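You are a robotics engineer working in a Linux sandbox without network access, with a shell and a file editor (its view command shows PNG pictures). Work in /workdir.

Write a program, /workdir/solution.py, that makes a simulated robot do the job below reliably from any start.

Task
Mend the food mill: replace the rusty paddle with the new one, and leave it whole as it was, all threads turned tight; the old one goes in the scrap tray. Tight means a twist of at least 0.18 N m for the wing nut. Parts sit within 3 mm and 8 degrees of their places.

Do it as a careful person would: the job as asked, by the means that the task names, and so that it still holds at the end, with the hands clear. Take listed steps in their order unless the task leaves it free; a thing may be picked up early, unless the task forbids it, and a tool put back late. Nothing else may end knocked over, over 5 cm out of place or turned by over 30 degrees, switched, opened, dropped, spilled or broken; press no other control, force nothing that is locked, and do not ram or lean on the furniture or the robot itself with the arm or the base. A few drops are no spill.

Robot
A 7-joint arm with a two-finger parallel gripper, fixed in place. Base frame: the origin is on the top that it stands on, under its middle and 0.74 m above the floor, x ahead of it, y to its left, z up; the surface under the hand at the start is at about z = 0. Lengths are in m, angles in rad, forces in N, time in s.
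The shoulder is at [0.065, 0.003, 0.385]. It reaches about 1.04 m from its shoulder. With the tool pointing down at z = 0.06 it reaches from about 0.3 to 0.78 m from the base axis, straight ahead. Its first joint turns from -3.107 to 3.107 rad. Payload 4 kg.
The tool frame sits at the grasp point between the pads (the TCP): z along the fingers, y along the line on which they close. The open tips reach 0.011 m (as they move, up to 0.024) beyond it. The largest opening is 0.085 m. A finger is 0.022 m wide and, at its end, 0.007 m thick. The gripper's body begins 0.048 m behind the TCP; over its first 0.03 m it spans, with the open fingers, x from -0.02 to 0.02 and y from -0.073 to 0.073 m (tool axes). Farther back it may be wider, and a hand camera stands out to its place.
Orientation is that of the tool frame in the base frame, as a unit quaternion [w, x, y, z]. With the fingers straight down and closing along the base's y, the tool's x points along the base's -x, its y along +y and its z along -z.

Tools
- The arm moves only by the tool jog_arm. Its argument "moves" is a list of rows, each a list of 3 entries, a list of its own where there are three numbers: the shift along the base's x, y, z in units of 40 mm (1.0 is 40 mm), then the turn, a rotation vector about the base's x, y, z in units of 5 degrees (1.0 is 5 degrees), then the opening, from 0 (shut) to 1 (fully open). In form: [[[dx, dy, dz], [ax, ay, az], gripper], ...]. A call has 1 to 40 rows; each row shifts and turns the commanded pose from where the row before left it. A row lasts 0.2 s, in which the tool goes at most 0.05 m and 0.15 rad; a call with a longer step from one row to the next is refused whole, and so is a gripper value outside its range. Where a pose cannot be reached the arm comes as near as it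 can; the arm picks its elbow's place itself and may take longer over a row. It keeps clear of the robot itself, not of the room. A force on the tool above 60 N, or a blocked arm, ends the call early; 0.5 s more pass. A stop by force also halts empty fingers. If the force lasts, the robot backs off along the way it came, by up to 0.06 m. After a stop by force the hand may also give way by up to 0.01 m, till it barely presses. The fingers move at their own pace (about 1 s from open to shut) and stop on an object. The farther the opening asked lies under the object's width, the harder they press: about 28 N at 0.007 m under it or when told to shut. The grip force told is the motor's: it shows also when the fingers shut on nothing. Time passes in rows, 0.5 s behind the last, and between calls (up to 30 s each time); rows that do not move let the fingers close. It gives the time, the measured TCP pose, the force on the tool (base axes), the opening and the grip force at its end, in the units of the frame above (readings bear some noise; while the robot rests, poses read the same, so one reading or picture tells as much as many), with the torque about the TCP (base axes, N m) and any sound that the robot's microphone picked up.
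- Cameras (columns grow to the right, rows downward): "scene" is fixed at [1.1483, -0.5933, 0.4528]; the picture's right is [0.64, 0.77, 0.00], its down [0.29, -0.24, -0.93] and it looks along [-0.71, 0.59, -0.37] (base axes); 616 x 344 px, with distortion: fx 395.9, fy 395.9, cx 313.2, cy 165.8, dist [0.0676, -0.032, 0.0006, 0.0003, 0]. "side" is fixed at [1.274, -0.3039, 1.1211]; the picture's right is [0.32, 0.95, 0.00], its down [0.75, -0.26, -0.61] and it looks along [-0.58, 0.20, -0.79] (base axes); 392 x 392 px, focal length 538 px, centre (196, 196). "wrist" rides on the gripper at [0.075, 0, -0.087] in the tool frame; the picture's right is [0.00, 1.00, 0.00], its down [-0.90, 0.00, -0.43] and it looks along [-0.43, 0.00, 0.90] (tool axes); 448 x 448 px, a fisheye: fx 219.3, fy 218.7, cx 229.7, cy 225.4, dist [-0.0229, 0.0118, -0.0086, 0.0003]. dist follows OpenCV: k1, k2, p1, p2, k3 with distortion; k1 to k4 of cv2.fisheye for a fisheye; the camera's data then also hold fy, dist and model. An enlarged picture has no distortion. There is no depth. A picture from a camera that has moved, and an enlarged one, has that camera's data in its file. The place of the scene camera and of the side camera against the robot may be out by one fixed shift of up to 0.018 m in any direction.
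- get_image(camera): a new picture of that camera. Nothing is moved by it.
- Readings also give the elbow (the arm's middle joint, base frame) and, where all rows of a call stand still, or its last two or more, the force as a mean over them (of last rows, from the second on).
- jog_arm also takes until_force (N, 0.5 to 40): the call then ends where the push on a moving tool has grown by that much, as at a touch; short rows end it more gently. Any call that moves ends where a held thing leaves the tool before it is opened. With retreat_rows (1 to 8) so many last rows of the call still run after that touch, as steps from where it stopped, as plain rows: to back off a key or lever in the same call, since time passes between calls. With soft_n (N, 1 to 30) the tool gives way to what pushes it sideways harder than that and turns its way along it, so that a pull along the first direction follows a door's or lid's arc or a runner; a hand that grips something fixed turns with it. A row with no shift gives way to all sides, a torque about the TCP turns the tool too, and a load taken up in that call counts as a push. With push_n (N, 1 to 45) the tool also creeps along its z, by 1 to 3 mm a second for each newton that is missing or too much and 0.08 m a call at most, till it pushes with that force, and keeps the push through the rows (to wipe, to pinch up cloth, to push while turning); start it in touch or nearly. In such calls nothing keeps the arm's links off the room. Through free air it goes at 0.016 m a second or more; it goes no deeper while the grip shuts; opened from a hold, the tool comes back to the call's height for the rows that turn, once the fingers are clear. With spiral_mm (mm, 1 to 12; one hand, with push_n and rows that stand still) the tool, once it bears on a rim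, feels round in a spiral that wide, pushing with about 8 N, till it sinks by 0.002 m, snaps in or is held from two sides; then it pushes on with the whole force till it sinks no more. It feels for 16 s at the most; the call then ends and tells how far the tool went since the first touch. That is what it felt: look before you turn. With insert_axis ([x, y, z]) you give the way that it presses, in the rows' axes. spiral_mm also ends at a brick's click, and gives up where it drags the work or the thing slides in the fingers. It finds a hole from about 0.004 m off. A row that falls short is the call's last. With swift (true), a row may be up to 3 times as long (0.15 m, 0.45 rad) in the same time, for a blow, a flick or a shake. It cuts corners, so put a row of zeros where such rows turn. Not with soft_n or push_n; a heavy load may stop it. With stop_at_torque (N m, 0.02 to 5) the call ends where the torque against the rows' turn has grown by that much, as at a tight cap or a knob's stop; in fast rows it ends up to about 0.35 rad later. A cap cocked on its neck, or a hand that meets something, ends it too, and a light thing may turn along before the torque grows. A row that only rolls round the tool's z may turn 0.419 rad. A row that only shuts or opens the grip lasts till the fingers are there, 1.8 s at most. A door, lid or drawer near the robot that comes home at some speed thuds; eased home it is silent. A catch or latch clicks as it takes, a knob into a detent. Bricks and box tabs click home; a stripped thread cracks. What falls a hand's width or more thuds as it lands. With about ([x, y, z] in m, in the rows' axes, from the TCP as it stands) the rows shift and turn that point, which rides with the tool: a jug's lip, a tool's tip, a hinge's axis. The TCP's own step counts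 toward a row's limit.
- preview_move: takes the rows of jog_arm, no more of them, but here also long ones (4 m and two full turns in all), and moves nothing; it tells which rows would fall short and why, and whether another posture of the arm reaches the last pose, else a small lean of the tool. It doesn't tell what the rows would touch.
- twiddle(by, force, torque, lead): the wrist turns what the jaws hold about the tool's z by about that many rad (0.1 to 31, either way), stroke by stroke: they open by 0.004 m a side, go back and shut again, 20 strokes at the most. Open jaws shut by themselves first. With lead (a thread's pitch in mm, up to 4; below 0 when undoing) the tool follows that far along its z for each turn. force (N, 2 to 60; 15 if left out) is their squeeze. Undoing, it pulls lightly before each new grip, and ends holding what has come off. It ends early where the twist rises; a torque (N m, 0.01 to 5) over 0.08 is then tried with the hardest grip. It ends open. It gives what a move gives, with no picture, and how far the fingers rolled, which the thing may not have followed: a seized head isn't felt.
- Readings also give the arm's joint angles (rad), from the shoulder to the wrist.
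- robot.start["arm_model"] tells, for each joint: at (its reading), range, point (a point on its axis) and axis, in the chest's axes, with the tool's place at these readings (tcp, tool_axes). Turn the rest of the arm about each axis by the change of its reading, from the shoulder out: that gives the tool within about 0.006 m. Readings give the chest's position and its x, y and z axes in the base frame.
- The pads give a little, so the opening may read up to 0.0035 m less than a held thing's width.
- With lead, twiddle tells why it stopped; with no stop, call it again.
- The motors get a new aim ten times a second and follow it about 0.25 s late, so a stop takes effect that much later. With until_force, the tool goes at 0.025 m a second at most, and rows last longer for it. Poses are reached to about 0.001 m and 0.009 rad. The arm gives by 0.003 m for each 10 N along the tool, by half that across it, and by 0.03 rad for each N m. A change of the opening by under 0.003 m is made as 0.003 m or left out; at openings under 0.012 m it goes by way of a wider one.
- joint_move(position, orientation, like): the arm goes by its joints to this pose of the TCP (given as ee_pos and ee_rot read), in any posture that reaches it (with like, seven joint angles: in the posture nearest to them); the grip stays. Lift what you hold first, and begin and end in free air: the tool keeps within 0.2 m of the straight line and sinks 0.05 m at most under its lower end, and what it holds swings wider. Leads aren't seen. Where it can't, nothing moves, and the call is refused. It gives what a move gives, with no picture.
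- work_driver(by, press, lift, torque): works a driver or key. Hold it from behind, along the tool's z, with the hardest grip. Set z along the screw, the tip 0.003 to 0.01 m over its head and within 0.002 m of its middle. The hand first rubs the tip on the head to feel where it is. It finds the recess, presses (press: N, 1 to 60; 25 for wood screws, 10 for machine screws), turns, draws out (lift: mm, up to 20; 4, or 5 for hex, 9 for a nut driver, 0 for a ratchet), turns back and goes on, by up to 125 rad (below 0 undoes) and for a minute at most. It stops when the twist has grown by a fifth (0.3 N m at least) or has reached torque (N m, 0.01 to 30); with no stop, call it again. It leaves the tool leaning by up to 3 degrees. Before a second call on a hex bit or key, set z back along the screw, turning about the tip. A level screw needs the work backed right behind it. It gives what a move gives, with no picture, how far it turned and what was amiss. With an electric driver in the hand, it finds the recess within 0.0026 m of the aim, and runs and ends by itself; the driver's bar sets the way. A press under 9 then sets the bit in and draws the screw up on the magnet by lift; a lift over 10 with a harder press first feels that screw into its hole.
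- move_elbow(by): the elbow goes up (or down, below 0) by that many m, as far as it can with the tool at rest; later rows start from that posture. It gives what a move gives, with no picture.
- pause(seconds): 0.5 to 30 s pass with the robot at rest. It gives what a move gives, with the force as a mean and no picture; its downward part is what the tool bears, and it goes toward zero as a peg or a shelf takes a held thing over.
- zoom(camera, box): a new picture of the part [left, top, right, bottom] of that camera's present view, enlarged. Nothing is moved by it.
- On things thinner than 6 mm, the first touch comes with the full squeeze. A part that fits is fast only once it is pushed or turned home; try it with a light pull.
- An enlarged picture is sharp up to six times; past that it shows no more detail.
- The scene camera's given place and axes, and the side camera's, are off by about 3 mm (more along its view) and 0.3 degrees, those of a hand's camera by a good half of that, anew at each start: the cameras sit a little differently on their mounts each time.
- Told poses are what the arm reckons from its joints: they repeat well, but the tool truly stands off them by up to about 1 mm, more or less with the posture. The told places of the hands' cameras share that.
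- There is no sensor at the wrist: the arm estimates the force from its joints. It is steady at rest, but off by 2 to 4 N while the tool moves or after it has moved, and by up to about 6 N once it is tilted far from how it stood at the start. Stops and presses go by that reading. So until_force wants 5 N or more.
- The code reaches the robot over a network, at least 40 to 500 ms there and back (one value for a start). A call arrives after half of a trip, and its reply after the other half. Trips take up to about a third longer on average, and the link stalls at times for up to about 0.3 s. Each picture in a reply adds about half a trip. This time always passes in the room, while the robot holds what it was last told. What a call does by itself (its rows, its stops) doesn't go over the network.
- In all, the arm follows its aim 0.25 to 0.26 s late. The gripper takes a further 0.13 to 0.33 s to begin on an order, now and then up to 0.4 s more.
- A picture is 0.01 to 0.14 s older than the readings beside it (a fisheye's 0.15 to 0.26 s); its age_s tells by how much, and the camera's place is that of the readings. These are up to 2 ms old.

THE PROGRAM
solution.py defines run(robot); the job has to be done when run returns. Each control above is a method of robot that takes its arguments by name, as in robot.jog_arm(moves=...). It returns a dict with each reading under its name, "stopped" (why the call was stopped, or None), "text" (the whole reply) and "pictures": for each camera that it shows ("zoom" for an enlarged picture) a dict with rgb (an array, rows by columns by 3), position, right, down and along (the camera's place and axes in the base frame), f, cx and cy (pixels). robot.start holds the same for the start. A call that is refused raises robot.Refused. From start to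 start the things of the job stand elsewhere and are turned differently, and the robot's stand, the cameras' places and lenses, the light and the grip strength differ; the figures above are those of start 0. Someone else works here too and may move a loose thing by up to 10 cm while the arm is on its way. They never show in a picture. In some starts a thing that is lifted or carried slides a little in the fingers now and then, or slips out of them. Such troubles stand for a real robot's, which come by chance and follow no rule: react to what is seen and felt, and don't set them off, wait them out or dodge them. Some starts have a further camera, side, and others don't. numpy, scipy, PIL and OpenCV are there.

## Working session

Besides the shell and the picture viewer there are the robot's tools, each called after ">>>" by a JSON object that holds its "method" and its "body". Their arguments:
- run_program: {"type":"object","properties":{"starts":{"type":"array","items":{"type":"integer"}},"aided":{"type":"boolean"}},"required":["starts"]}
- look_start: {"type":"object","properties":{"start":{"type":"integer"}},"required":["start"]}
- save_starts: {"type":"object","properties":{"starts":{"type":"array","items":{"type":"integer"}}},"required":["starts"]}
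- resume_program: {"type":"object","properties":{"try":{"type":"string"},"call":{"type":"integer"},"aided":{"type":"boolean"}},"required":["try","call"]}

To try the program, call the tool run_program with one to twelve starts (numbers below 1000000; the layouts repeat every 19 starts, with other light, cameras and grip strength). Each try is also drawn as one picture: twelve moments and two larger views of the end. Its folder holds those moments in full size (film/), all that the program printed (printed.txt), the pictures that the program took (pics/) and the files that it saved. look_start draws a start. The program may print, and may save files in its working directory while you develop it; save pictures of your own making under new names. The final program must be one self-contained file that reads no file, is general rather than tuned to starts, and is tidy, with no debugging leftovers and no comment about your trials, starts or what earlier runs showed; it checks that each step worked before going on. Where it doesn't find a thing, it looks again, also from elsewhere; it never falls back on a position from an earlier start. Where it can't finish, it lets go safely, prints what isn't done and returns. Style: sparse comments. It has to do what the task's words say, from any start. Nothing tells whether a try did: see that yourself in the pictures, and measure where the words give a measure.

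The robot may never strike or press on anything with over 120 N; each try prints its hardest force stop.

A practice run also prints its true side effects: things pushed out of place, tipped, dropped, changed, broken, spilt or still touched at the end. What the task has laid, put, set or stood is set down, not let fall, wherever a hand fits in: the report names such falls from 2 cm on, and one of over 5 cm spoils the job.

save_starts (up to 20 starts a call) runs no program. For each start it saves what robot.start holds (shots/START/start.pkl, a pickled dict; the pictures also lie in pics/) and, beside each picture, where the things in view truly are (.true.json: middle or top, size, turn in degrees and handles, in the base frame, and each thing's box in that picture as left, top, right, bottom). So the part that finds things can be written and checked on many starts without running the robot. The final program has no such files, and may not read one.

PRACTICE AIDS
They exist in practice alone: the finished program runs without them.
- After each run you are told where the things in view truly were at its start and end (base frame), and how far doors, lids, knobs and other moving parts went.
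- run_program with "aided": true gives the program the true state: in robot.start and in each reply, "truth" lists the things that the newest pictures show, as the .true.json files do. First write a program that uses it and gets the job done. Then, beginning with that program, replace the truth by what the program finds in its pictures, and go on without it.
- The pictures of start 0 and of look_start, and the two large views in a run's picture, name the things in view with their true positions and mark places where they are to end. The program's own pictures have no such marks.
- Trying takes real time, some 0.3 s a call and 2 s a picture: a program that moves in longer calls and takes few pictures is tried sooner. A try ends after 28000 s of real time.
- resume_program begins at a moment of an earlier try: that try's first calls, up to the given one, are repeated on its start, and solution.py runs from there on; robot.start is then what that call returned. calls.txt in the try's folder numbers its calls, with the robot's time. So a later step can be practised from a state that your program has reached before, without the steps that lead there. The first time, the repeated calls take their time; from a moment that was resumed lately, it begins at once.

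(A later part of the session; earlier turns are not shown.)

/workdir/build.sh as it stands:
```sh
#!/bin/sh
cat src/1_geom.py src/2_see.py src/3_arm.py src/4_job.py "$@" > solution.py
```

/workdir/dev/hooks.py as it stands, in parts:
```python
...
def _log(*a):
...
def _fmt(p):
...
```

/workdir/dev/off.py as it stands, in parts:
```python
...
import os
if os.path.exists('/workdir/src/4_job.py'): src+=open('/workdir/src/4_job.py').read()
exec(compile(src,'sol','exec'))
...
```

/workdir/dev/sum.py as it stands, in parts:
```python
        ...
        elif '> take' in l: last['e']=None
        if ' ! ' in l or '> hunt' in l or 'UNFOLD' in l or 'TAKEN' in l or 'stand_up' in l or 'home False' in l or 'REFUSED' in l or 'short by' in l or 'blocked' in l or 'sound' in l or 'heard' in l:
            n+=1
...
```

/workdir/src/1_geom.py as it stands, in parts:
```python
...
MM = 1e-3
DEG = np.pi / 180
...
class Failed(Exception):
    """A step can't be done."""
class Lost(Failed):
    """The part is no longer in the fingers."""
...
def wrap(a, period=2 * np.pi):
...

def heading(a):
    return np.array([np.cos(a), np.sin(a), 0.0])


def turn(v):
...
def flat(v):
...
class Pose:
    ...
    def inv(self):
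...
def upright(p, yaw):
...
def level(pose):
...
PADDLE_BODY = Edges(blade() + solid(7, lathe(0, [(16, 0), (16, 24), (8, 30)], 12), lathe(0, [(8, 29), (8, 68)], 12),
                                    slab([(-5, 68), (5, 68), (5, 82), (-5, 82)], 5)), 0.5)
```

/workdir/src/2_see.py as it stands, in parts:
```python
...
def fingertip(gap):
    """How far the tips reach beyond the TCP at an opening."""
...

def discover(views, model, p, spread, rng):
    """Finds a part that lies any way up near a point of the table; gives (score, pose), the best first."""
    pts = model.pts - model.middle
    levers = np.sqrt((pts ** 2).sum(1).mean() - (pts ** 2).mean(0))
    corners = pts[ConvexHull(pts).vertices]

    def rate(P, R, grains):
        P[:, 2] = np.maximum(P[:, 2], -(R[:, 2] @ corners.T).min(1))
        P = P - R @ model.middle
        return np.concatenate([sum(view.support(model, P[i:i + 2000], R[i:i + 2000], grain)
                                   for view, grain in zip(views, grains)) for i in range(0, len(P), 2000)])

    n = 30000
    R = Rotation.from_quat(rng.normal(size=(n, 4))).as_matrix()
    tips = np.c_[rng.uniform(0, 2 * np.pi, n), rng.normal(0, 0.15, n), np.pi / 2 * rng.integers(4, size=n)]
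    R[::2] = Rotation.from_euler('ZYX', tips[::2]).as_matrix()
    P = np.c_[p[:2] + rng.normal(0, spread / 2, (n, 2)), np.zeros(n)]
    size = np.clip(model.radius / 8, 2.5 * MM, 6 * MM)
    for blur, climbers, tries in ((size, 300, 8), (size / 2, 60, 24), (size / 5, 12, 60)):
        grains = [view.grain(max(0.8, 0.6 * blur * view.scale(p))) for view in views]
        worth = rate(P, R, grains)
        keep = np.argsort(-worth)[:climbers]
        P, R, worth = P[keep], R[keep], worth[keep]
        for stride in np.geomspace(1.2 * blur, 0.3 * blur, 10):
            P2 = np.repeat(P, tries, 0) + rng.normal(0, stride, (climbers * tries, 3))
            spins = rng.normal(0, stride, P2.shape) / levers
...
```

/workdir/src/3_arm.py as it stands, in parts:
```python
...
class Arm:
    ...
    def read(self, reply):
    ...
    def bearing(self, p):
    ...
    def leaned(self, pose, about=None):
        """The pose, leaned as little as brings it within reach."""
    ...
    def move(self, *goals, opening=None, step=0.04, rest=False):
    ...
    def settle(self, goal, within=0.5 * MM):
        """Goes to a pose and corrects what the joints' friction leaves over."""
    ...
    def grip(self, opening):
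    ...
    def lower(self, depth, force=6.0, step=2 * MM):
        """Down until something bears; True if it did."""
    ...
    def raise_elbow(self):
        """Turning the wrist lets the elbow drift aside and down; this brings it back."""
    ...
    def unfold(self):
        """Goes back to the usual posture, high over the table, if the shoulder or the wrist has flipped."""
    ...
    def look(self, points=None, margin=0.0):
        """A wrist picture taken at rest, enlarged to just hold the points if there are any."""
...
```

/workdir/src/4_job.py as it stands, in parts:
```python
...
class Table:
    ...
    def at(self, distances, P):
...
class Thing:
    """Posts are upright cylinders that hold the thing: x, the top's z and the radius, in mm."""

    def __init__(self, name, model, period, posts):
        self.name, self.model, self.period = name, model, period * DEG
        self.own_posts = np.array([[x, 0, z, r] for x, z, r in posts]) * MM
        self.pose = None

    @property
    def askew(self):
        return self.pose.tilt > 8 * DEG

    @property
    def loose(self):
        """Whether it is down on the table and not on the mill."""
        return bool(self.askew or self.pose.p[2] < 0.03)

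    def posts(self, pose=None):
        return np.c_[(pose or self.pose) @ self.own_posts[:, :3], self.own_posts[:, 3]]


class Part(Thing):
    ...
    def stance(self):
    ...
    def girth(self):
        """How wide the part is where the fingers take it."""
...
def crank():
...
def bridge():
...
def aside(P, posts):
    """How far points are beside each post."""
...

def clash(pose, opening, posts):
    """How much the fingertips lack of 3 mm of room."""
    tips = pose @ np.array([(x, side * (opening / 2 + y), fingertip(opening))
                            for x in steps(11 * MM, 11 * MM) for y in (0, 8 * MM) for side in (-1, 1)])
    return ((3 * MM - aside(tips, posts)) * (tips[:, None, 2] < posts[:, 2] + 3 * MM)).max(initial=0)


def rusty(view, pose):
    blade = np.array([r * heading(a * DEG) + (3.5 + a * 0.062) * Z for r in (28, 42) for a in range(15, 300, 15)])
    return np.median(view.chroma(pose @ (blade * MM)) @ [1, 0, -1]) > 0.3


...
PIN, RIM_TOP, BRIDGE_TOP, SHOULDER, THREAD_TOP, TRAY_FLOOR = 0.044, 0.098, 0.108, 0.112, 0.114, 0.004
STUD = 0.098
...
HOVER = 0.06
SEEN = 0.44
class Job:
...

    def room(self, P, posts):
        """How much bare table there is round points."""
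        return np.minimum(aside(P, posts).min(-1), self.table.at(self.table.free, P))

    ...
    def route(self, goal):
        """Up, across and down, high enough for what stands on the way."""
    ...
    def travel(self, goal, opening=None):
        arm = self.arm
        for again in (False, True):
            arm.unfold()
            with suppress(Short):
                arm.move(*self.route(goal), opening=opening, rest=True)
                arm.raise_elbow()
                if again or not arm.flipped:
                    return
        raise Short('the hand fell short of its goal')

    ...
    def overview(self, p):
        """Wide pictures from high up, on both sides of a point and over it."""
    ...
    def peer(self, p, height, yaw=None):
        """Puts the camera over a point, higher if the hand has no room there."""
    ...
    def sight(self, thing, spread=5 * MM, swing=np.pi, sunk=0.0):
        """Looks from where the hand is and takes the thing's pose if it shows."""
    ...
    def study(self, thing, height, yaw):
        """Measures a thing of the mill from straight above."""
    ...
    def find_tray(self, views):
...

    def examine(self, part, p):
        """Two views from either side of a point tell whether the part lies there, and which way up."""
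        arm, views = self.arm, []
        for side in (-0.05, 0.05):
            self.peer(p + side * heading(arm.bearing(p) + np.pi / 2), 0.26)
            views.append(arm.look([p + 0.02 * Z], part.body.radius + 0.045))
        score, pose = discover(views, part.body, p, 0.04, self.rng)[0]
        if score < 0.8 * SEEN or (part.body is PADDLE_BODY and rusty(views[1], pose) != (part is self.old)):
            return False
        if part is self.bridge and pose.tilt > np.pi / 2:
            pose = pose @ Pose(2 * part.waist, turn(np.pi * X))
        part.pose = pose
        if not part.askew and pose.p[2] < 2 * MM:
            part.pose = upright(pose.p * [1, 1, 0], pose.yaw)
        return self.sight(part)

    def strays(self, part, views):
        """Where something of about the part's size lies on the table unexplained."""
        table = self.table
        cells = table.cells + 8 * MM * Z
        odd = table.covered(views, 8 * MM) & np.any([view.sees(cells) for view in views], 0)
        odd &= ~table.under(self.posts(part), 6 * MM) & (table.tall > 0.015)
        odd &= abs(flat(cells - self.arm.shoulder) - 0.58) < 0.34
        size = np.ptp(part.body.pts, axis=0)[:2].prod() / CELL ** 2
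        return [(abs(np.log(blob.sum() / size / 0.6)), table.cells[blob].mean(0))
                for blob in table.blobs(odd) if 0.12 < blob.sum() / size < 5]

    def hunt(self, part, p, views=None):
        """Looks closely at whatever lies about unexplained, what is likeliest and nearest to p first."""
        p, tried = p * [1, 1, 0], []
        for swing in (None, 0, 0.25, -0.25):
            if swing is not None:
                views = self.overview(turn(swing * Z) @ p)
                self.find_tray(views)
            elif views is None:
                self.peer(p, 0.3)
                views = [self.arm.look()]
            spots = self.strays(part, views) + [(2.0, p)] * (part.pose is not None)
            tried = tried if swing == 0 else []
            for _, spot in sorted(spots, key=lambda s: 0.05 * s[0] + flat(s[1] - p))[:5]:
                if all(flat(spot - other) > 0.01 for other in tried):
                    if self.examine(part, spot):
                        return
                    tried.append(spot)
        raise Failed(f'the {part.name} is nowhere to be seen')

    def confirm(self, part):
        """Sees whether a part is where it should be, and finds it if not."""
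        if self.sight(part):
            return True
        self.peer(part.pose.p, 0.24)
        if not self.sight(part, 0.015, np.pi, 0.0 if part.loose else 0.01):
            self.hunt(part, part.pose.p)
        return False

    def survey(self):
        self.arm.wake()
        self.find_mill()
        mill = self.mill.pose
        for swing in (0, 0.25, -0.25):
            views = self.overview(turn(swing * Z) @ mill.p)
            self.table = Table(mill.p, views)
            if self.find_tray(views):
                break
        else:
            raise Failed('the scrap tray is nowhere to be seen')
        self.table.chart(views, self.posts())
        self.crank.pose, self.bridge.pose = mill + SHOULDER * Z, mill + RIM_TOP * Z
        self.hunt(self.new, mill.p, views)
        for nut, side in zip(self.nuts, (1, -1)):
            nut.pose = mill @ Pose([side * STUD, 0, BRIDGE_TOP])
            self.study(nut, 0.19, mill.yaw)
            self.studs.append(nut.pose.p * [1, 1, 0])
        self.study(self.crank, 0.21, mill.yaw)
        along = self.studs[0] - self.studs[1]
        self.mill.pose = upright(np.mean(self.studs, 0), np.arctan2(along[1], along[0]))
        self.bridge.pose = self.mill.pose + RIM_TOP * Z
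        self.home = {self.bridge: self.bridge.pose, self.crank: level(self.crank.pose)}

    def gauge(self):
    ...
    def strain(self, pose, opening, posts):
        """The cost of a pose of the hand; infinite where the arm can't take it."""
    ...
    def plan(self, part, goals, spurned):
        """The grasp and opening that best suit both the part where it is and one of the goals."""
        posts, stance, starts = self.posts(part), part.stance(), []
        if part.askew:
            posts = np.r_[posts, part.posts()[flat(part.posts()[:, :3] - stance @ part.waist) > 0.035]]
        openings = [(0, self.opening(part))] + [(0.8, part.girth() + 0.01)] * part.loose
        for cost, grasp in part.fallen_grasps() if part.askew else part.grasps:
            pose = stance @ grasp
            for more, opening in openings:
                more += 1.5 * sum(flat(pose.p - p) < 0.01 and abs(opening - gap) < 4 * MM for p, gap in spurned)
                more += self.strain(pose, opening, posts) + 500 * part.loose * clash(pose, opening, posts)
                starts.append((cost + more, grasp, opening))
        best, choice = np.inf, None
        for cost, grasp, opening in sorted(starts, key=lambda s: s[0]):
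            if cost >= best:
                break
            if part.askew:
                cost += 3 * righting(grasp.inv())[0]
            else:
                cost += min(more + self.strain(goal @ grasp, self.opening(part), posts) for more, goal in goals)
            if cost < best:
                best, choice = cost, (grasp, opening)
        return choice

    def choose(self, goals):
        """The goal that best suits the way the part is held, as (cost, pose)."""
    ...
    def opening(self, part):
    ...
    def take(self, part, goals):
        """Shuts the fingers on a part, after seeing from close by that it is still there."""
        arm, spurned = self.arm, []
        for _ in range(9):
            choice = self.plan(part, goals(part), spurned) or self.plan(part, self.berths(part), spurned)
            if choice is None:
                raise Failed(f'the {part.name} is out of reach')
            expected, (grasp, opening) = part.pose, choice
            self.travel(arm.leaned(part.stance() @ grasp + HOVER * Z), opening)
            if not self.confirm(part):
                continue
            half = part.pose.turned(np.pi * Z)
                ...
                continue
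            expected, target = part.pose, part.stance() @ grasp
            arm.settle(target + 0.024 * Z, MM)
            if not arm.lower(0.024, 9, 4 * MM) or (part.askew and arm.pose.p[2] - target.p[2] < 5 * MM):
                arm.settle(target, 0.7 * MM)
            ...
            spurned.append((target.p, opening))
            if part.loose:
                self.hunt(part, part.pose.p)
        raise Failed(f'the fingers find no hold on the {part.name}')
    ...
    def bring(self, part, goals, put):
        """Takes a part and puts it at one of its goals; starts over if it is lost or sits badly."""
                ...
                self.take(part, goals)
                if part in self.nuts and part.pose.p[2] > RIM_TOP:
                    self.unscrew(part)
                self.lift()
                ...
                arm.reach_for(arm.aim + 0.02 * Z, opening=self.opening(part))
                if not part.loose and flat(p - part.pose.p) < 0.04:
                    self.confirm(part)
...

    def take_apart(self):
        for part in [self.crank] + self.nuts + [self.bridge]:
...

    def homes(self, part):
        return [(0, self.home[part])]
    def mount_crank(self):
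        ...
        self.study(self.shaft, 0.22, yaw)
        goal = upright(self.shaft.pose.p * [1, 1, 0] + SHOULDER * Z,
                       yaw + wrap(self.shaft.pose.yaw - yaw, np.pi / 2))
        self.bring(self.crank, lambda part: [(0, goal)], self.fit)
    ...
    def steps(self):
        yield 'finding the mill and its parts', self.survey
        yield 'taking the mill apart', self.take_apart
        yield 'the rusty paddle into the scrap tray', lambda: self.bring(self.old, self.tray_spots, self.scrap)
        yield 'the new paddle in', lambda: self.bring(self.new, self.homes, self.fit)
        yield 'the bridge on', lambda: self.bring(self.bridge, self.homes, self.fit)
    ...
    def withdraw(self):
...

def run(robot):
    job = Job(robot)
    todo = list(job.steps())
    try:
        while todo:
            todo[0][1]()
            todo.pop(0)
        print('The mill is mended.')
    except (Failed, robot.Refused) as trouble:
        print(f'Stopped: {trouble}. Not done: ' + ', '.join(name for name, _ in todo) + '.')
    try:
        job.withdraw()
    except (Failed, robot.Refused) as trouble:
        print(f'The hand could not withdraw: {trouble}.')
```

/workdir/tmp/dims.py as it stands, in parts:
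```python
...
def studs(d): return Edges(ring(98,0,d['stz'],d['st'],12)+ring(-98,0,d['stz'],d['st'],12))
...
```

```bash
cd /workdir && python dev/fits.py runs/020_start11 117 117r 121 && cp tmp/a.png tmp/b.png && python dev/fits.py runs/020_start4 60r 61 62 63 61r 62r; grep -h "match SHAFT" runs/020_*/log.txt | cut -c1-100;  grep -h -B3 "> mount\|> study shaft" runs/020_start11/log.txt | cut -c1-150; grep "PADDLE\|cal " runs/020_start11/log.txt | tail -12
```

```text
[ 556 1018.8]   match SHAFT 0.83 (536.6,-99.2,44.1 y75.3 t0.1) pic 114
[ 601 1101.4]   match SHAFT 0.75 (572.1,-204.6,44.1 y75.2 t0.4) pic 135
[ 553  986.5]   match SHAFT 0.69 (206.5,-448.0,44.0 y30.1 t2.8) pic 117
[ 615 1110.0]   match SHAFT 0.85 (600.0,258.5,44.2 y120.1 t0.3) pic 127
[ 550 1099.6]   match SHAFT 0.81 (159.8,598.7,43.9 y29.8 t0.1) pic 114
[ 555 1038.6]   match SHAFT 0.84 (450.9,309.8,43.9 y120.1 t0.1) pic 115
[ 545 1040.8]   match SHAFT 0.75 (537.8,-240.4,43.9 y75.0 t0.3) pic 115
[ 566 1122.9]   match SHAFT 0.85 (326.1,523.1,44.0 y-15.3 t0.1) pic 125
[ 527  973.4]   match SHAFT 0.74 (572.1,-63.3,44.0 y75.2 t0.2) pic 114
[ 552 1128.9]   match SHAFT 0.77 (643.9,-204.6,44.1 y75.2 t0.1) pic 114
[ 590 1196.5]   match SHAFT 0.82 (572.8,-206.1,44.2 y78.6 t0.5) pic 129
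[ 547  976.2]     jog_arm {} n 1 [ 210.6 -547.2  133.6] F [-0.2  0.   0.2] T 0.68 gap 16.0 |  | 
[ 548  977.7]   grip 46 gap 46.0 F [-0.1  0.   0.7] T 0.09 j [-1.33  0.9  -0.05  1.38  0.05  0.87  1.14]
[ 550  978.5]   match NUT 0.83 (210.8,-548.0,108.4 y21.9 t0.4) pic 116
[ 551  980.4] > study shaft
[ 278  457.9]   match PADDLE 0.61 (210.5,-449.7,79.6 y30.0 t0.3) pic 66
[ 278  457.9]   match PADDLE 0.65 (210.8,-450.2,79.6 y29.9 t0.8) pic 66
[ 283  463.5]   match PADDLE 0.70 (241.0,-625.4,39.1 y29.8 t0.3) pic 69
[ 283  463.5]   match PADDLE 0.73 (241.2,-625.6,39.0 y29.8 t0.6) pic 69
[ 288  473.8]   match PADDLE 0.71 (240.4,-625.1,4.0 y30.2 t0.5) pic 70
[ 291  479.3]   match PADDLE 0.89 (248.5,-280.9,0.2 y179.3 t0.4) pic 72
[ 296  485.0]   match PADDLE 0.75 (248.6,-281.1,0.2 y179.5 t0.5) pic 73
[ 299  489.6]   match PADDLE 0.75 (248.2,-281.0,36.0 y179.5 t0.7) pic 74
[ 299  489.6]   match PADDLE 0.77 (248.0,-281.0,36.0 y179.3 t0.5) pic 74
[ 301  496.6]   match PADDLE 0.77 (210.9,-448.6,74.8 y30.1 t0.2) pic 75
[ 301  496.6]   match PADDLE 0.77 (210.9,-448.6,74.8 y30.1 t0.3) pic 75
[ 307  506.8]   match PADDLE 0.80 (211.0,-448.8,43.8 y30.1 t0.5) pic 76
```

View /workdir/tmp/b.png

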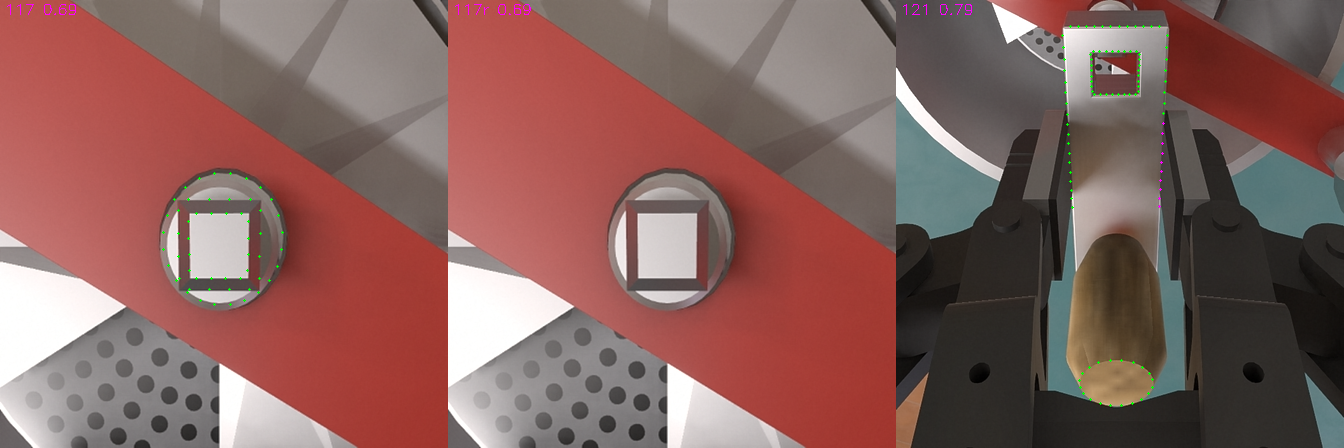

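View /workdir/tmp/a.png

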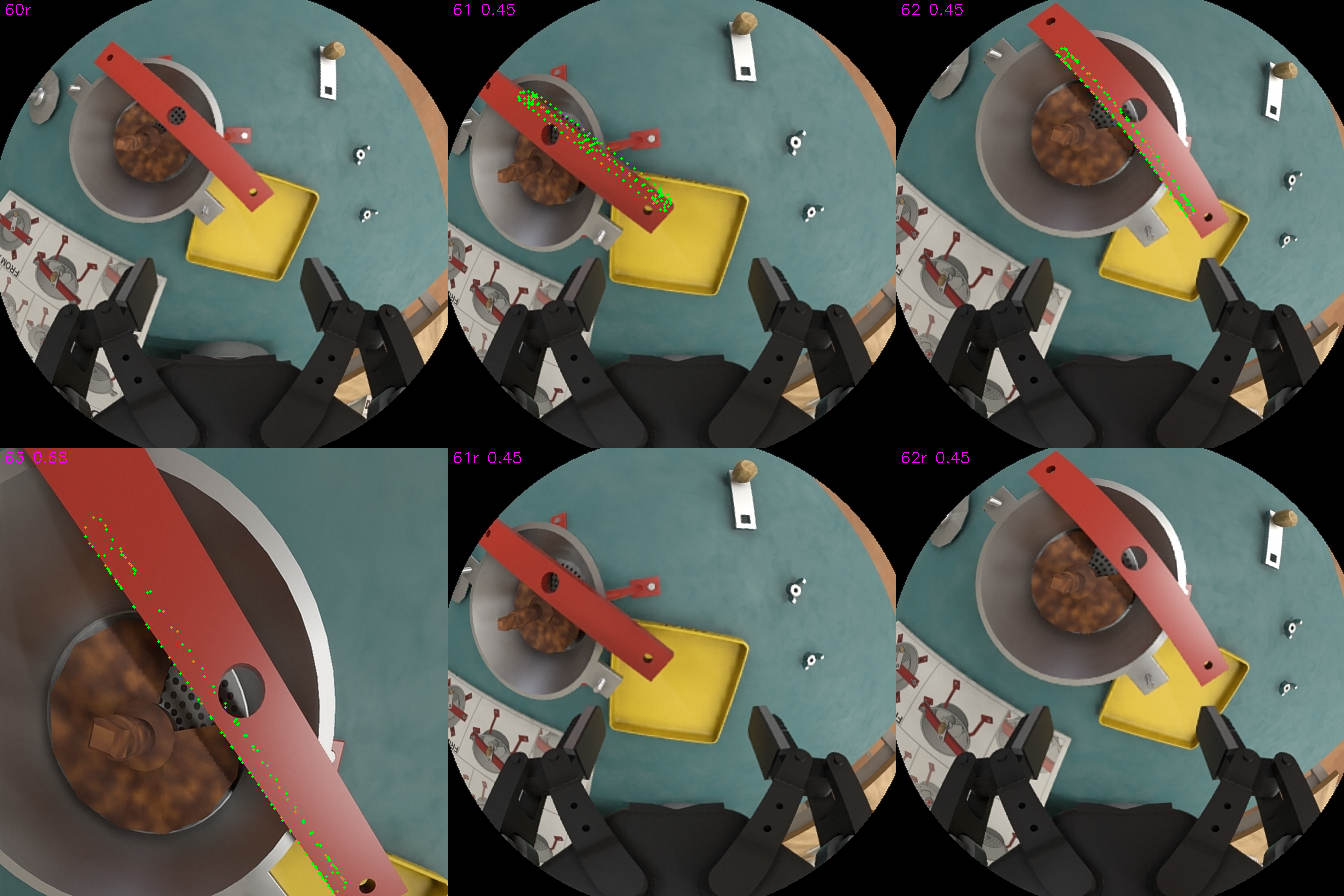

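```bash
cd /workdir
ls runs/020_start4/film runs/020_start12/film; python - <<'E'
from PIL import Image
import glob
a=Image.open('/workdir/start0/pics/000_scene.png'); print(a.size)
f=sorted(glob.glob('/workdir/runs/020_start4/film/*'))
print([Image.open(x).size for x in f])
E
sed -n 28,70p runs/020_start12/log.txt | cut -c1-200; grep -h "plan" runs/020_start0/log.txt
```

```text
runs/020_start12/film:
00_0s.png
01_47s.png
02_89s.png
03_136s.png
04_203s.png
05_286s.png
06_366s.png
07_507s.png
08_697s.png
09_862s.png
10_1009s.png
11_1152s.png

runs/020_start4/film:
00_0s.png
01_28s.png
02_52s.png
03_77s.png
04_103s.png
05_134s.png
06_159s.png
07_203s.png
08_255s.png
09_316s.png
10_373s.png
11_457s.png
(616, 344)
[(640, 400), (640, 400), (640, 400), (640, 400), (640, 400), (640, 400), (640, 400), (640, 400), (640, 400), (640, 400), (640, 400), (640, 400)]
[  39   72.3]   match CRANK 0.78 (600.5,259.3,148.3 y119.8 t3.8) pic 17
[  39   72.3]   match CRANK 0.78 (600.6,259.1,148.6 y119.8 t4.1) pic 17
[  39   72.3]   hold [23.61  0.09 25.35] axis [-3.9  0.2] yaw 179.9 gap 24.1
[  39   72.3] > set_down crank
[  40   76.1]     jog_arm {} n 23 [427.3 381.1 168.8] F [ 0.2 -0.3  1.2] T 0.16 gap 0.0 | stopped in row 13: the held thing left the tool; the commanded pose is now the measured on | heard: thud
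[  40   76.1] ! set_down Lost it slipped out of the fingers
[  41   77.3] > hunt crank
[  47   84.6]   discover CRANK_BODY [0.65 0.65 0.65 0.64] (424.3,465.3,12.9 y-78.1 t88.9) near [416. 425.   0.] pics [19, 20]
[  48   84.6]   match CRANK_BODY 0.70 (424.4,465.0,12.9 y-78.1 t89.1) pic 21
[  48   84.6] > take crank
[  48   84.6]   plan ('(56.6,12.5,45.9 y91.6 t135.9)', 41)
[  52   97.4]   match CRANK_BODY 0.62 (424.1,465.3,12.8 y-78.1 t89.3) pic 22
[  53   99.0]   settled [-0.41 -0.83  0.01] [-0.1   0.15 -0.03] at (391.1,400.1,48.3 y11.9 t134.8) roll -38
[  54  100.8]     jog_arm {'until_force': 9} n 6 [391.4 399.   24.2] F [1.  0.4 0.2] T -0.12 gap 41.0 |  | 
[  56  102.8]   settled [-0.51 -0.23  0.31] [-0.1   0.15 -0.03] at (391.1,400.1,24.3 y11.9 t134.8) roll -38
[  57  104.3]   grip 0 gap 22.7 F [0.4 0.3 1.3] T -0.24 j [ 1.39  1.16  0.18  2.04 -0.97 -0.68 -0.18]
[  57  104.3] > lift 
[  58  106.9] > stand_up crank
[  60  114.4] > UNFOLD [ 0.44  1.21 -0.48  1.14 -3.02 -1.26  2.36]
[  62  117.2] REFUSED joint_move it found no way there; nothing moved
[  64  118.4] REFUSED joint_move it found no way there; nothing moved
[  66  119.7] REFUSED joint_move it found no way there; nothing moved
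[  68  120.9] REFUSED joint_move it found no way there; nothing moved
[  71  129.4]     jog_arm {'until_force': 6} n 18 [394.7 379.8  51.9] F [-1.8 -0.4  0.6] T 0.05 gap 22.7 | stopped in row 18: the force on the tool changed by as much as was asked; the commanded po | 
[  71  129.4] > release 
[  72  131.2]   grip 43 gap 42.5 F [-1.6 -0.2  0.4] T 0.06 j [ 0.32  1.36 -0.82  1.12 -2.66 -1.28  2.15]
[  73  133.8] > hunt crank
[  73  133.8] > UNFOLD [ 0.31  1.3  -0.87  1.07 -2.68 -1.4   2.15]
[  75  152.5]     joint_move {'position': [0.3712123811470992, 0.3387430498486318, 0.42], 'orientation': [np.float64(0.0), np.float64(0.9155732233599907), np.float64(0.40215130568754415), np.float64(0
[  81  161.2]   discover CRANK_BODY [0.63 0.63 0.63 0.63] (394.8,436.2,1.0 y-91.6 t0.4) near [394. 406.   0.] pics [24, 25]
[  82  161.2]   match CRANK 0.87 (394.9,436.0,0.2 y-91.8 t0.3) pic 26
[  82  161.2] > take crank
[  82  161.2]   plan ('(24.0,0.0,26.0 y180.0 t180.0)', 53)
[  84  170.0]   match CRANK 0.84 (394.6,436.2,0.3 y-91.7 t0.2) pic 27
[  85  171.8]   settled [-0.4   0.11 -1.13] [-0.08  0.24  0.28] at (393.9,412.2,50.3 y88.3 t180.0) roll 37
[  86  173.6]     jog_arm {'until_force': 9} n 6 [393.2 412.5  25.9] F [ 0.8 -1.3  1.3] T -0.17 gap 53.3 |  | 
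[  91  178.1]   settled [-0.4  -0.09  0.17] [-0.16 -0.16  0.04] at (393.9,412.2,26.3 y88.3 t180.0) roll 37
[  93  178.8]   match CRANK 0.81 (394.6,436.0,0.6 y-91.8 t0.2) pic 28
[  94  180.9]   grip 0 gap 24.1 F [ 0.6 -0.1  0.6] T -0.12 j [ 0.79  1.04 -0.18  1.54  0.29  0.59  0.42]
[  94  180.9] > lift 
[  96  183.5]   match CRANK 0.79 (394.8,436.6,35.9 y-92.1 t0.5) pic 29
[  96  183.5]   match CRANK 0.79 (394.8,436.8,36.3 y-92.0 t0.2) pic 29
[  96  183.5]   hold [24.2   0.41 26.85] axis [0.3 0.1] yaw -179.7 gap 24.1
[  31   63.1]   plan ('(24.0,0.0,26.0 y180.0 t180.0)', 53)
[  52   95.5]   plan ('(0.0,0.0,25.5 y180.0 t180.0)', 46)
[ 155  269.9]   plan ('(0.0,0.0,25.5 y180.0 t180.0)', 46)
[ 258  450.8]   plan ('(0.0,0.0,25.5 y180.0 t180.0)', 57)
[ 278  486.1]   plan ('(0.0,0.0,81.0 y-90.0 t180.0)', 45)
[ 298  517.2]   plan ('(0.0,0.0,81.0 y-165.0 t180.0)', 45)
[ 320  558.3]   plan ('(0.0,0.0,25.5 y180.0 t180.0)', 57)
[ 342  594.9]   plan ('(0.0,0.0,25.5 y180.0 t180.0)', 46)
[ 442  790.7]   plan ('(0.0,0.0,25.5 y180.0 t180.0)', 46)
[ 556 1018.8]   plan ('(24.0,0.0,26.0 y180.0 t180.0)', 53)
```

View /workdir/runs/020_start4/film.png

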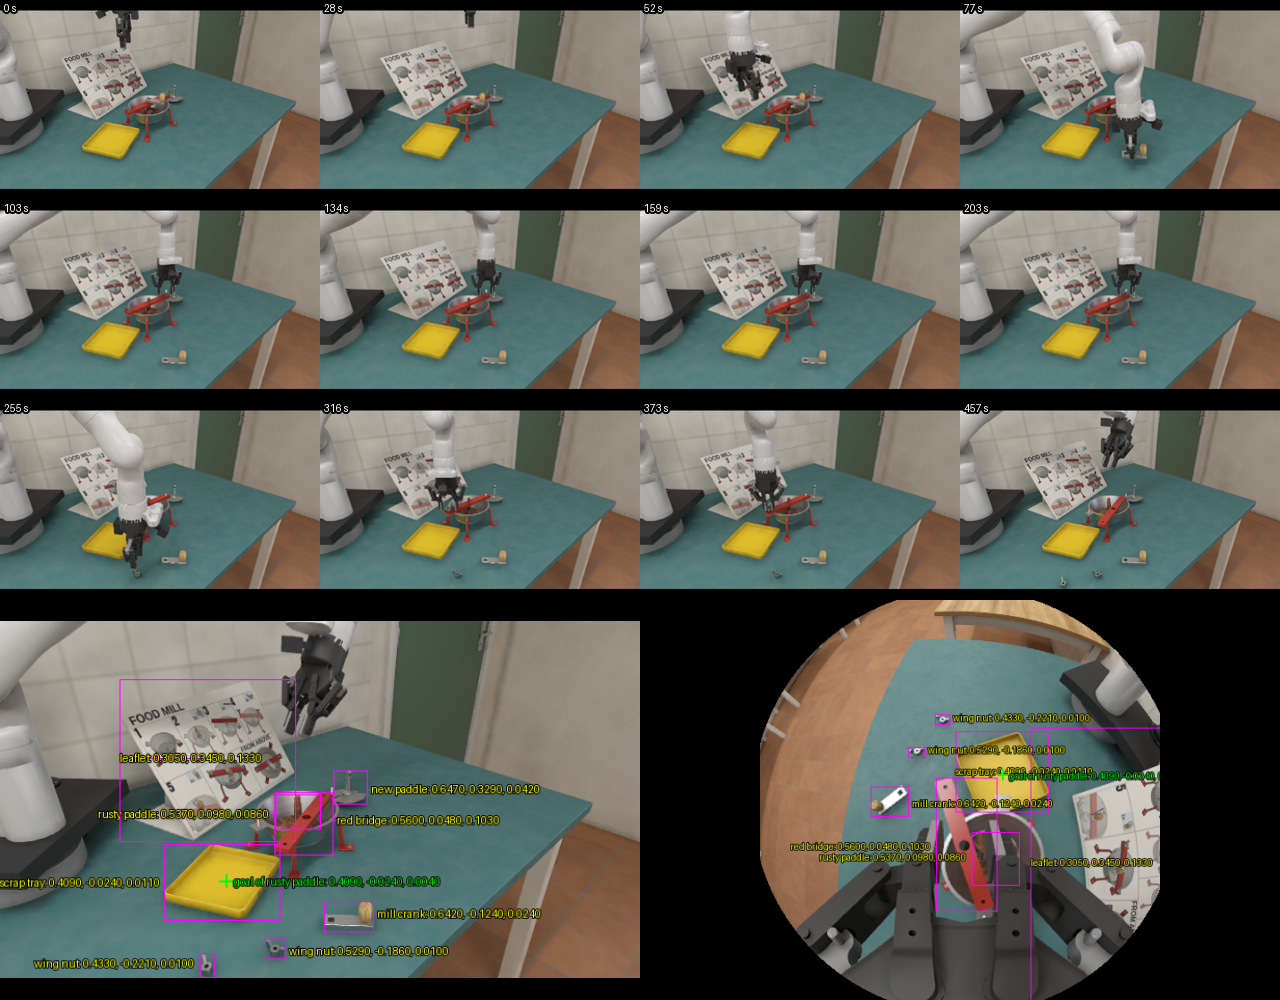

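```bash
cd /workdir && python - <<'E'
p='src/2_see.py'; s=open(p).read()
s=s.replace('''def discover(views, model, p, spread, rng):
    """Finds a part that lies any way up near a point of the table; gives (score, pose), the best first."""
''','''def discover(views, model, p, spread, grounds, rng):
    """Finds a part that lies any way up near a point, on the table or on one of the grounds, which
    give a height for each place. Gives (score, pose), the best first."""
''')
s=s.replace('''    size = np.clip(model.radius / 8''','''    for ground, some in zip(grounds, np.array_split(np.arange(n), len(grounds) + 1)):
        Q = P[some, None] + pts[::3] @ R[some].transpose(0, 2, 1)
        P[some, 2] = (ground(Q) - Q[..., 2]).max(1)
    size = np.clip(model.radius / 8''')
open(p,'w').write(s)

p='src/4_job.py'; s=open(p).read()
a=s.index('    @property\n    def loose'); b=s.index('    def posts(self, pose=None):\n        return np.c_')
s=s[:a]+s[b:]
a=s.index('def clash('); b=s.index('def rusty(')
s=s[:a]+'''def hand_skin(pose, opening):
    """Points just outside the fingers and the palm."""
    half, tip = opening / MM / 2, fingertip(opening) / MM
    side = [(half + 1, tip), (half + 10, tip), (half + 14, 0), (half + 34, -25)] + [(y, -46) for y in range(6, 80, 14)]
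    return pose @ (MM * np.array([(x, sense * y, z) for y, z in side for sense in (-1, 1) for x in (-14, 0, 14)]))


def tops(P, posts):
    """How high the posts stand at points."""
    return np.where(aside(P, posts) < 0, posts[:, 2], 0).max(-1)


'''+s[b:]
s=s.replace('''    def room(self, P, posts):''','''    def relief(self, P):
        """How high the hollow bowl with its ears and the tray stand at points."""
        mill, tray = (abs(t.pose.inv() @ P)[..., :2] / MM for t in (self.mill, self.tray))
        r = np.where((mill < [113, 14]).all(-1), flat(mill).clip(None, 86), flat(mill))
        return np.maximum(np.interp(r, [53, 80, 87, 88], [PIN, RIM_TOP, RIM_TOP, 0]),
                          np.interp(tray.max(-1), [70, 73, 79, 80], [TRAY_FLOOR, 0.022, 0.022, 0]))

    def ground(self, part):
        """A function that tells how high everything but the part stands at points."""
        table = self.table
        posts = np.r_[self.posts(part, self.mill, self.tray), [(*stud[:2], THREAD_TOP, 8 * MM) for stud in self.studs]
                      or np.zeros((0, 4))]
        heights = np.maximum(self.relief(table.cells), tops(table.cells, posts))
        return lambda P: table.at(heights, P)

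    def seated(self, part):
        """Whether a part stands on its stud, or in the middle of the mill."""
        axes = self.studs if part in self.nuts else [self.mill.pose.p]
        return not part.askew and part.pose.p[2] > 0.03 and flat(part.pose.p - axes).min() < 5 * MM

    def by_mill(self, p):
        return flat(p - self.mill.pose.p) < 0.16

    def room(self, P, posts):''')
a=s.index('    def examine('); b=s.index('    def strays(')
s=s[:a]+'''    def examine(self, part, p):
        """Views from three sides of a point tell whether the part lies there; gives (score, pose)."""
        arm, views = self.arm, []
        height = RIM_TOP if self.by_mill(p) else 0.02
        for side in (-120, 0, 120):
            self.peer(p + 0.055 * heading(arm.bearing(p) + side * DEG), 0.25 + height / 2)
            views.append(arm.look([p, p + height * Z], part.body.radius + 0.045))
        for score, pose in discover(views, part.body, p, 0.05, [self.relief, self.ground(part)], self.rng):
            P = pose @ part.body.pts
            hidden = (P[:, 2] < self.relief(P) - 6 * MM).mean() > 0.5
            if not hidden and (part.body is not PADDLE_BODY or rusty(views[1], pose) == (part is self.old)):
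                return score, pose
        return 0, None

    def adopt(self, part, pose):
        if part is self.bridge and pose.tilt > np.pi / 2:
            pose = pose @ Pose(2 * part.waist, turn(np.pi * X))
        part.pose = pose
        if not part.askew and pose.p[2] < 2 * MM:
            part.pose = upright(pose.p * [1, 1, 0], pose.yaw)
        self.sight(part)

'''+s[b:]
a=s.index('    def hunt('); b=s.index('    def confirm(')
s=s[:a]+'''    def hunt(self, part, p, views=None):
        """Looks closely at whatever lies about unexplained, what is likeliest and nearest to p first."""
        p, mill, tried, best = p * [1, 1, 0], self.mill.pose.p, [], (0, None)
        hiding = [(2, mill + 0.075 * heading(k * 60 * DEG) * (k > 0)) for k in range(7)]
        for swing in (None, 0, 0.25, -0.25):
            if swing is not None:
                views = self.overview(turn(swing * Z) @ p)
                self.find_tray(views)
            elif views is None:
                self.peer(p, 0.3)
                views = [self.arm.look()]
            spots = self.strays(part, views)
            if part.pose is not None:
                spots += [(2, p)] + hiding * bool(flat(p - mill) < 0.25)
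            for _, spot in sorted(spots, key=lambda s: 0.05 * s[0] + flat(s[1] - p))[:9]:
                if all(flat(spot - other) > 0.02 for other in tried):
                    best = max(best, self.examine(part, spot), key=lambda f: f[0])
                    tried.append(spot)
                if best[0] > 1.1 * SEEN:
                    break
            if best[0] > 0.8 * SEEN:
                return self.adopt(part, best[1])
        raise Failed(f'the {part.name} is nowhere to be seen')

'''+s[b:]
s=s.replace("0.0 if part.loose else 0.01)","0.01 * self.seated(part))")
s=s.replace('''        openings = [(0, self.opening(part))] + [(0.8, part.girth() + 0.01)] * part.loose
''','''        loose, ground = not self.seated(part), self.ground(part)
        openings = [(0, self.opening(part))] + [(0.8, part.girth() + 0.01)] * loose
''')
s=s.replace('''                more += self.strain(pose, opening, posts) + 500 * part.loose * clash(pose, opening, posts)
                starts.append((cost + more, grasp, opening))
''','''                skin = hand_skin(pose, opening)
                more += 300 * loose * (ground(skin) - skin[:, 2] - 3 * MM).max(initial=0)
                starts.append((cost + more + self.strain(pose, opening, posts), grasp, opening))
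''')
s=s.replace('''            self.travel(arm.leaned(part.stance() @ grasp + HOVER * Z), opening)
''','''            unsure = not self.seated(part) and (part.askew or self.by_mill(part.pose.p))
            above, felt = (0.1, 0.1) if unsure else (HOVER, 0.024)
            self.travel(arm.leaned(part.stance() @ grasp + above * Z), opening)
''')
s=s.replace('''            arm.settle(target + 0.024 * Z, MM)
            if not arm.lower(0.024, 9, 4 * MM) or''','''            arm.settle(target + felt * Z, MM)
            if not arm.lower(felt, 9, 4 * MM) or''')
s=s.replace('''            if part.loose:
                self.hunt(part, part.pose.p)''','''            if not self.seated(part):
                self.hunt(part, part.pose @ part.body.middle)''')
s=s.replace('''                if part in self.nuts and part.pose.p[2] > RIM_TOP:
                    self.unscrew''','''                if part in self.nuts and self.seated(part):
                    self.unscrew''')
s=s.replace("if not part.loose and flat(p - part.pose.p) < 0.04:","if self.seated(part) and flat(p - part.pose.p) < 0.04:")
s=s.replace('''        for again in (False, True):
            arm.unfold()
            with suppress(Short):
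                arm.move(*self.route(goal), opening=opening, rest=True)
                arm.raise_elbow()
                if again or not arm.flipped:
                    return
''','''        tipping = self.held and self.held.askew
        for again in (False, True):
            if not tipping:
                arm.unfold()
            with suppress(Short):
                arm.move(*self.route(goal), opening=opening, rest=True)
                arm.raise_elbow()
                if again or tipping or not arm.flipped:
                    return
''')
s=s.replace('''        self.crank.pose, self.bridge.pose = mill + SHOULDER * Z, mill + RIM_TOP * Z
        self.hunt(self.new, mill.p, views)
        for nut, side in zip(self.nuts, (1, -1)):
            nut.pose = mill @ Pose([side * STUD, 0, BRIDGE_TOP])
            self.study(nut, 0.19, mill.yaw)
            self.studs.append(nut.pose.p * [1, 1, 0])
        self.study(self.crank, 0.21, mill.yaw)
''','''        self.crank.pose, self.bridge.pose = mill + SHOULDER * Z, mill + RIM_TOP * Z
        for nut, side in zip(self.nuts, (1, -1)):
            nut.pose = mill @ Pose([side * STUD, 0, BRIDGE_TOP])
            self.study(nut, 0.19, mill.yaw)
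        self.study(self.crank, 0.21, mill.yaw)
        self.studs = [nut.pose.p * [1, 1, 0] for nut in self.nuts]
''')
s=s.replace('''        self.home = {self.bridge: self.bridge.pose, self.crank: level(self.crank.pose)}
''','''        self.old.pose = upright(self.mill.pose.p + PIN * Z, self.crank.pose.yaw)
        self.home = {self.bridge: self.bridge.pose, self.crank: level(self.crank.pose)}
        self.hunt(self.new, mill.p, views)
''')
s=s.replace('''        posts = np.r_[self.posts(part, self.mill, self.tray), [(*stud[:2], THREAD_TOP, 8 * MM) for stud in self.studs]
                      or np.zeros((0, 4))]
''','''        posts = np.r_[self.posts(part, self.mill, self.tray), [(x, y, THREAD_TOP, 8 * MM) for x, y, _ in self.studs]]
''')
a=s.index('    def take_apart('); b=s.index('    def homes(')
s=s[:a]+'''    def put_aside(self, part):
        self.bring(part, self.berths, self.set_down)

    def scrap_old(self):
        if self.new not in self.home:
            self.peer(self.old.pose.p, 0.24, self.mill.pose.yaw)
            self.confirm(self.old)
            self.home[self.new] = upright(self.mill.pose.p + PIN * Z, self.home[self.crank].yaw)
        self.bring(self.old, self.tray_spots, self.scrap)

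'''+s[b:]
s=s.replace('''        goal = upright(self.shaft.pose.p * [1, 1, 0] + SHOULDER * Z,
''','''        goal = upright(self.shaft.pose @ (0.082 * Z) * [1, 1, 0] + SHOULDER * Z,
''')
s=s.replace('''        yield 'taking the mill apart', self.take_apart
        yield 'the rusty paddle into the scrap tray', lambda: self.bring(self.old, self.tray_spots, self.scrap)
''','''        for part in [self.crank, *self.nuts, self.bridge]:
            yield f'the {part.name} off', lambda p=part: self.put_aside(p)
        yield 'the rusty paddle into the scrap tray', self.scrap_old
''')
a=s.index('def run(robot)')
s=s[:a]+'''def run(robot):
    job = Job(robot)
    todo = list(job.steps())
    for _ in range(5):
        try:
            while todo:
                todo[0][1]()
                todo.pop(0)
        except (Failed, robot.Refused) as trouble:
            print(f'Trouble with {todo[0][0]}: {trouble}.')
        try:
            job.withdraw()
        except (Failed, robot.Refused) as trouble:
            print(f'The hand could not withdraw: {trouble}.')
        if not todo or job.held:
            break
    print('Not done: ' + ', '.join(name for name, _ in todo) + '.' if todo else 'The mill is mended.')
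'''
open(p,'w').write(s)
E
grep -n "RIM_TOP" src/4_job.py | head -30; grep "PADDLE" runs/020_start*/log.txt | awk -F: '!seen[$1]++ || 1' | grep -A1 "xxx" ; grep -h -A1 "study rusty" runs/020_start*/log.txt | grep match; grep -h -A1 "study crank" runs/020_start*/log.txt | grep match
```

```text
174:PIN, RIM_TOP, BRIDGE_TOP, SHOULDER, THREAD_TOP, TRAY_FLOOR = 0.044, 0.098, 0.108, 0.112, 0.114, 0.004
206:        return np.maximum(np.interp(r, [53, 80, 87, 88], [PIN, RIM_TOP, RIM_TOP, 0]),
387:        height = RIM_TOP if self.by_mill(p) else 0.02
462:        self.crank.pose, self.bridge.pose = mill + SHOULDER * Z, mill + RIM_TOP * Z
470:        self.bridge.pose = self.mill.pose + RIM_TOP * Z
909:        if self.held in self.nuts and self.held.pose.p[2] > RIM_TOP and not self.follows_pull():
[ 278  486.1]   match PADDLE 0.70 (536.7,-99.4,43.8 y75.1 t0.2) pic 63
[ 296  520.0]   match PADDLE 0.74 (573.1,-204.5,43.8 y75.0 t0.2) pic 70
[ 269  445.0]   match PADDLE 0.71 (210.4,-449.4,43.7 y30.0 t0.4) pic 63
[ 339  591.3]   match PADDLE 0.71 (600.4,259.0,43.9 y119.7 t0.1) pic 75
[ 280  537.9]   match PADDLE 0.69 (160.2,598.9,43.7 y30.0 t0.2) pic 63
[ 281  496.6]   match PADDLE 0.69 (451.0,309.8,43.7 y120.1 t0.1) pic 63
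[ 275  499.5]   match PADDLE 0.67 (537.9,-240.8,43.5 y75.0 t0.1) pic 63
[ 269  508.5]   match PADDLE 0.73 (325.8,523.0,43.7 y-15.0 t0.2) pic 63
[ 275  473.9]   match PADDLE 0.68 (572.2,-63.7,43.7 y75.0 t0.1) pic 63
[ 281  553.8]   match PADDLE 0.68 (643.3,-204.7,44.1 y75.2 t0.1) pic 63
[ 281  544.9]   match PADDLE 0.71 (573.6,-205.8,43.5 y75.2 t0.1) pic 63
[  31   63.1]   match CRANK 0.82 (537.2,-99.8,112.0 y75.0 t5.1) pic 14
[  29   56.0]   match CRANK 0.89 (573.0,-205.6,112.2 y75.0 t5.0) pic 14
[  29   52.7]   match CRANK 0.81 (209.5,-449.5,111.9 y29.9 t5.0) pic 14
[  29   57.3]   match CRANK 0.94 (600.1,259.4,112.1 y120.1 t1.2) pic 14
[  29   60.5]   match CRANK 0.89 (159.5,598.9,112.1 y30.0 t4.6) pic 14
[  29   58.6]   match CRANK 0.94 (450.3,310.4,112.0 y120.4 t1.1) pic 14
[  31   64.9]   match CRANK 0.86 (537.6,-241.3,112.0 y75.2 t4.5) pic 14
[  29   57.2]   match CRANK 0.89 (325.5,522.9,112.1 y-15.0 t4.7) pic 14
[  30   60.8]   match CRANK 0.85 (572.0,-64.1,112.0 y75.0 t5.0) pic 14
[  29   54.3]   match CRANK 0.88 (537.3,98.3,112.1 y-15.0 t5.0) pic 14
[  31   66.4]   match CRANK 0.85 (643.1,-204.6,112.1 y75.2 t3.2) pic 14
[  30   66.7]   match CRANK 0.89 (573.8,-205.6,112.2 y75.0 t3.3) pic 14
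```

```bash
cd /workdir && python - <<'E'
p='src/4_job.py'; s=open(p).read()
a=s.index('    def scrap_old('); b=s.index('    def homes(')
s=s[:a]+'''    def scrap_old(self):
        if self.new not in self.home:
            self.peer(self.old.pose.p, 0.24, self.mill.pose.yaw)
            self.confirm(self.old)
            self.home[self.new] = upright(self.mill.pose.p + PIN * Z,
                                          square_to(self.home[self.crank].yaw, self.old.pose.yaw))
        self.bring(self.old, self.tray_spots, self.scrap)

'''+s[b:]
s=s.replace('''        goal = upright(self.shaft.pose @ (0.082 * Z) * [1, 1, 0] + SHOULDER * Z,
                       yaw + wrap(self.shaft.pose.yaw - yaw, np.pi / 2))
''','''        top = self.shaft.pose @ (0.082 * Z)
        goal = upright(top * [1, 1, 0] + SHOULDER * Z, square_to(self.shaft.pose.yaw, yaw))
''')
s=s.replace('''            spots = self.strays(part, views)
            if part.pose''','''            spots, tried = self.strays(part, views), tried * bool(swing)
            if part.pose''')
open(p,'w').write(s)
p='src/1_geom.py'; s=open(p).read()
s=s.replace('''def heading(a):''','''def square_to(a, b):
    """The angle nearest to b that is whole quarter turns from a."""
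    return b + wrap(a - b, np.pi / 2)


def heading(a):''')
open(p,'w').write(s)
E
cat > dev/drop.py <<'E'


# ---- dev: let go of parts over the mill
_hover = Job.hover
_R = {}
class _Done(Exception): pass
def _h(self, goals, height):
    part, arm = self.held, self.arm
    rng = _R.setdefault('rng', np.random.default_rng(int(abs(arm.robot.start['ee_pos'][0]) * 1e4) + _SEED))
    if _DROPS.get(part.name, 0) and not part.askew:
        _DROPS[part.name] -= 1
        pose = self.choose(goals)[1]
        away = (pose.p - self.mill.pose.p) * [1, 1, 0]
        a = np.arctan2(away[1], away[0]) + rng.normal(0, 0.6) if flat(away) > 0.05 else rng.uniform(0, 6.3)
        p = self.mill.pose.p + rng.uniform(*_SPAN) * heading(a) + 0.142 * Z
        now = arm.pose @ self.hold
        goal = upright(p, now.yaw + rng.normal(0, 0.3)) @ self.hold.inv()
        self.travel(arm.leaned(goal))
        _log('DROP', part.name, _fmt(arm.pose @ self.hold), 'r', round(flat(p - self.mill.pose.p) * 1000))
        arm.grip(0.07)
        raise Lost('dev drop')
    return _hover(self, goals, height)
Job.hover = _h
_steps = Job.steps
def _st(self):
    for name, f in _steps(self):
        yield name, f
        if name == _LAST: return
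Job.steps = _st
E
cat > tmp/sc.py <<'E'
_SEED, _DROPS, _SPAN, _LAST = 0, {'crank': 2}, (0.02, 0.13), 'the crank off'
E
./build.sh dev/hooks.py tmp/sc.py dev/drop.py && python -c "import solution"; rm -f log.txt; sed -i "s/or '> hunt' in l/or '> hunt' in l or 'DROP' in l/" dev/sum.py
```

```text
(no output)
```

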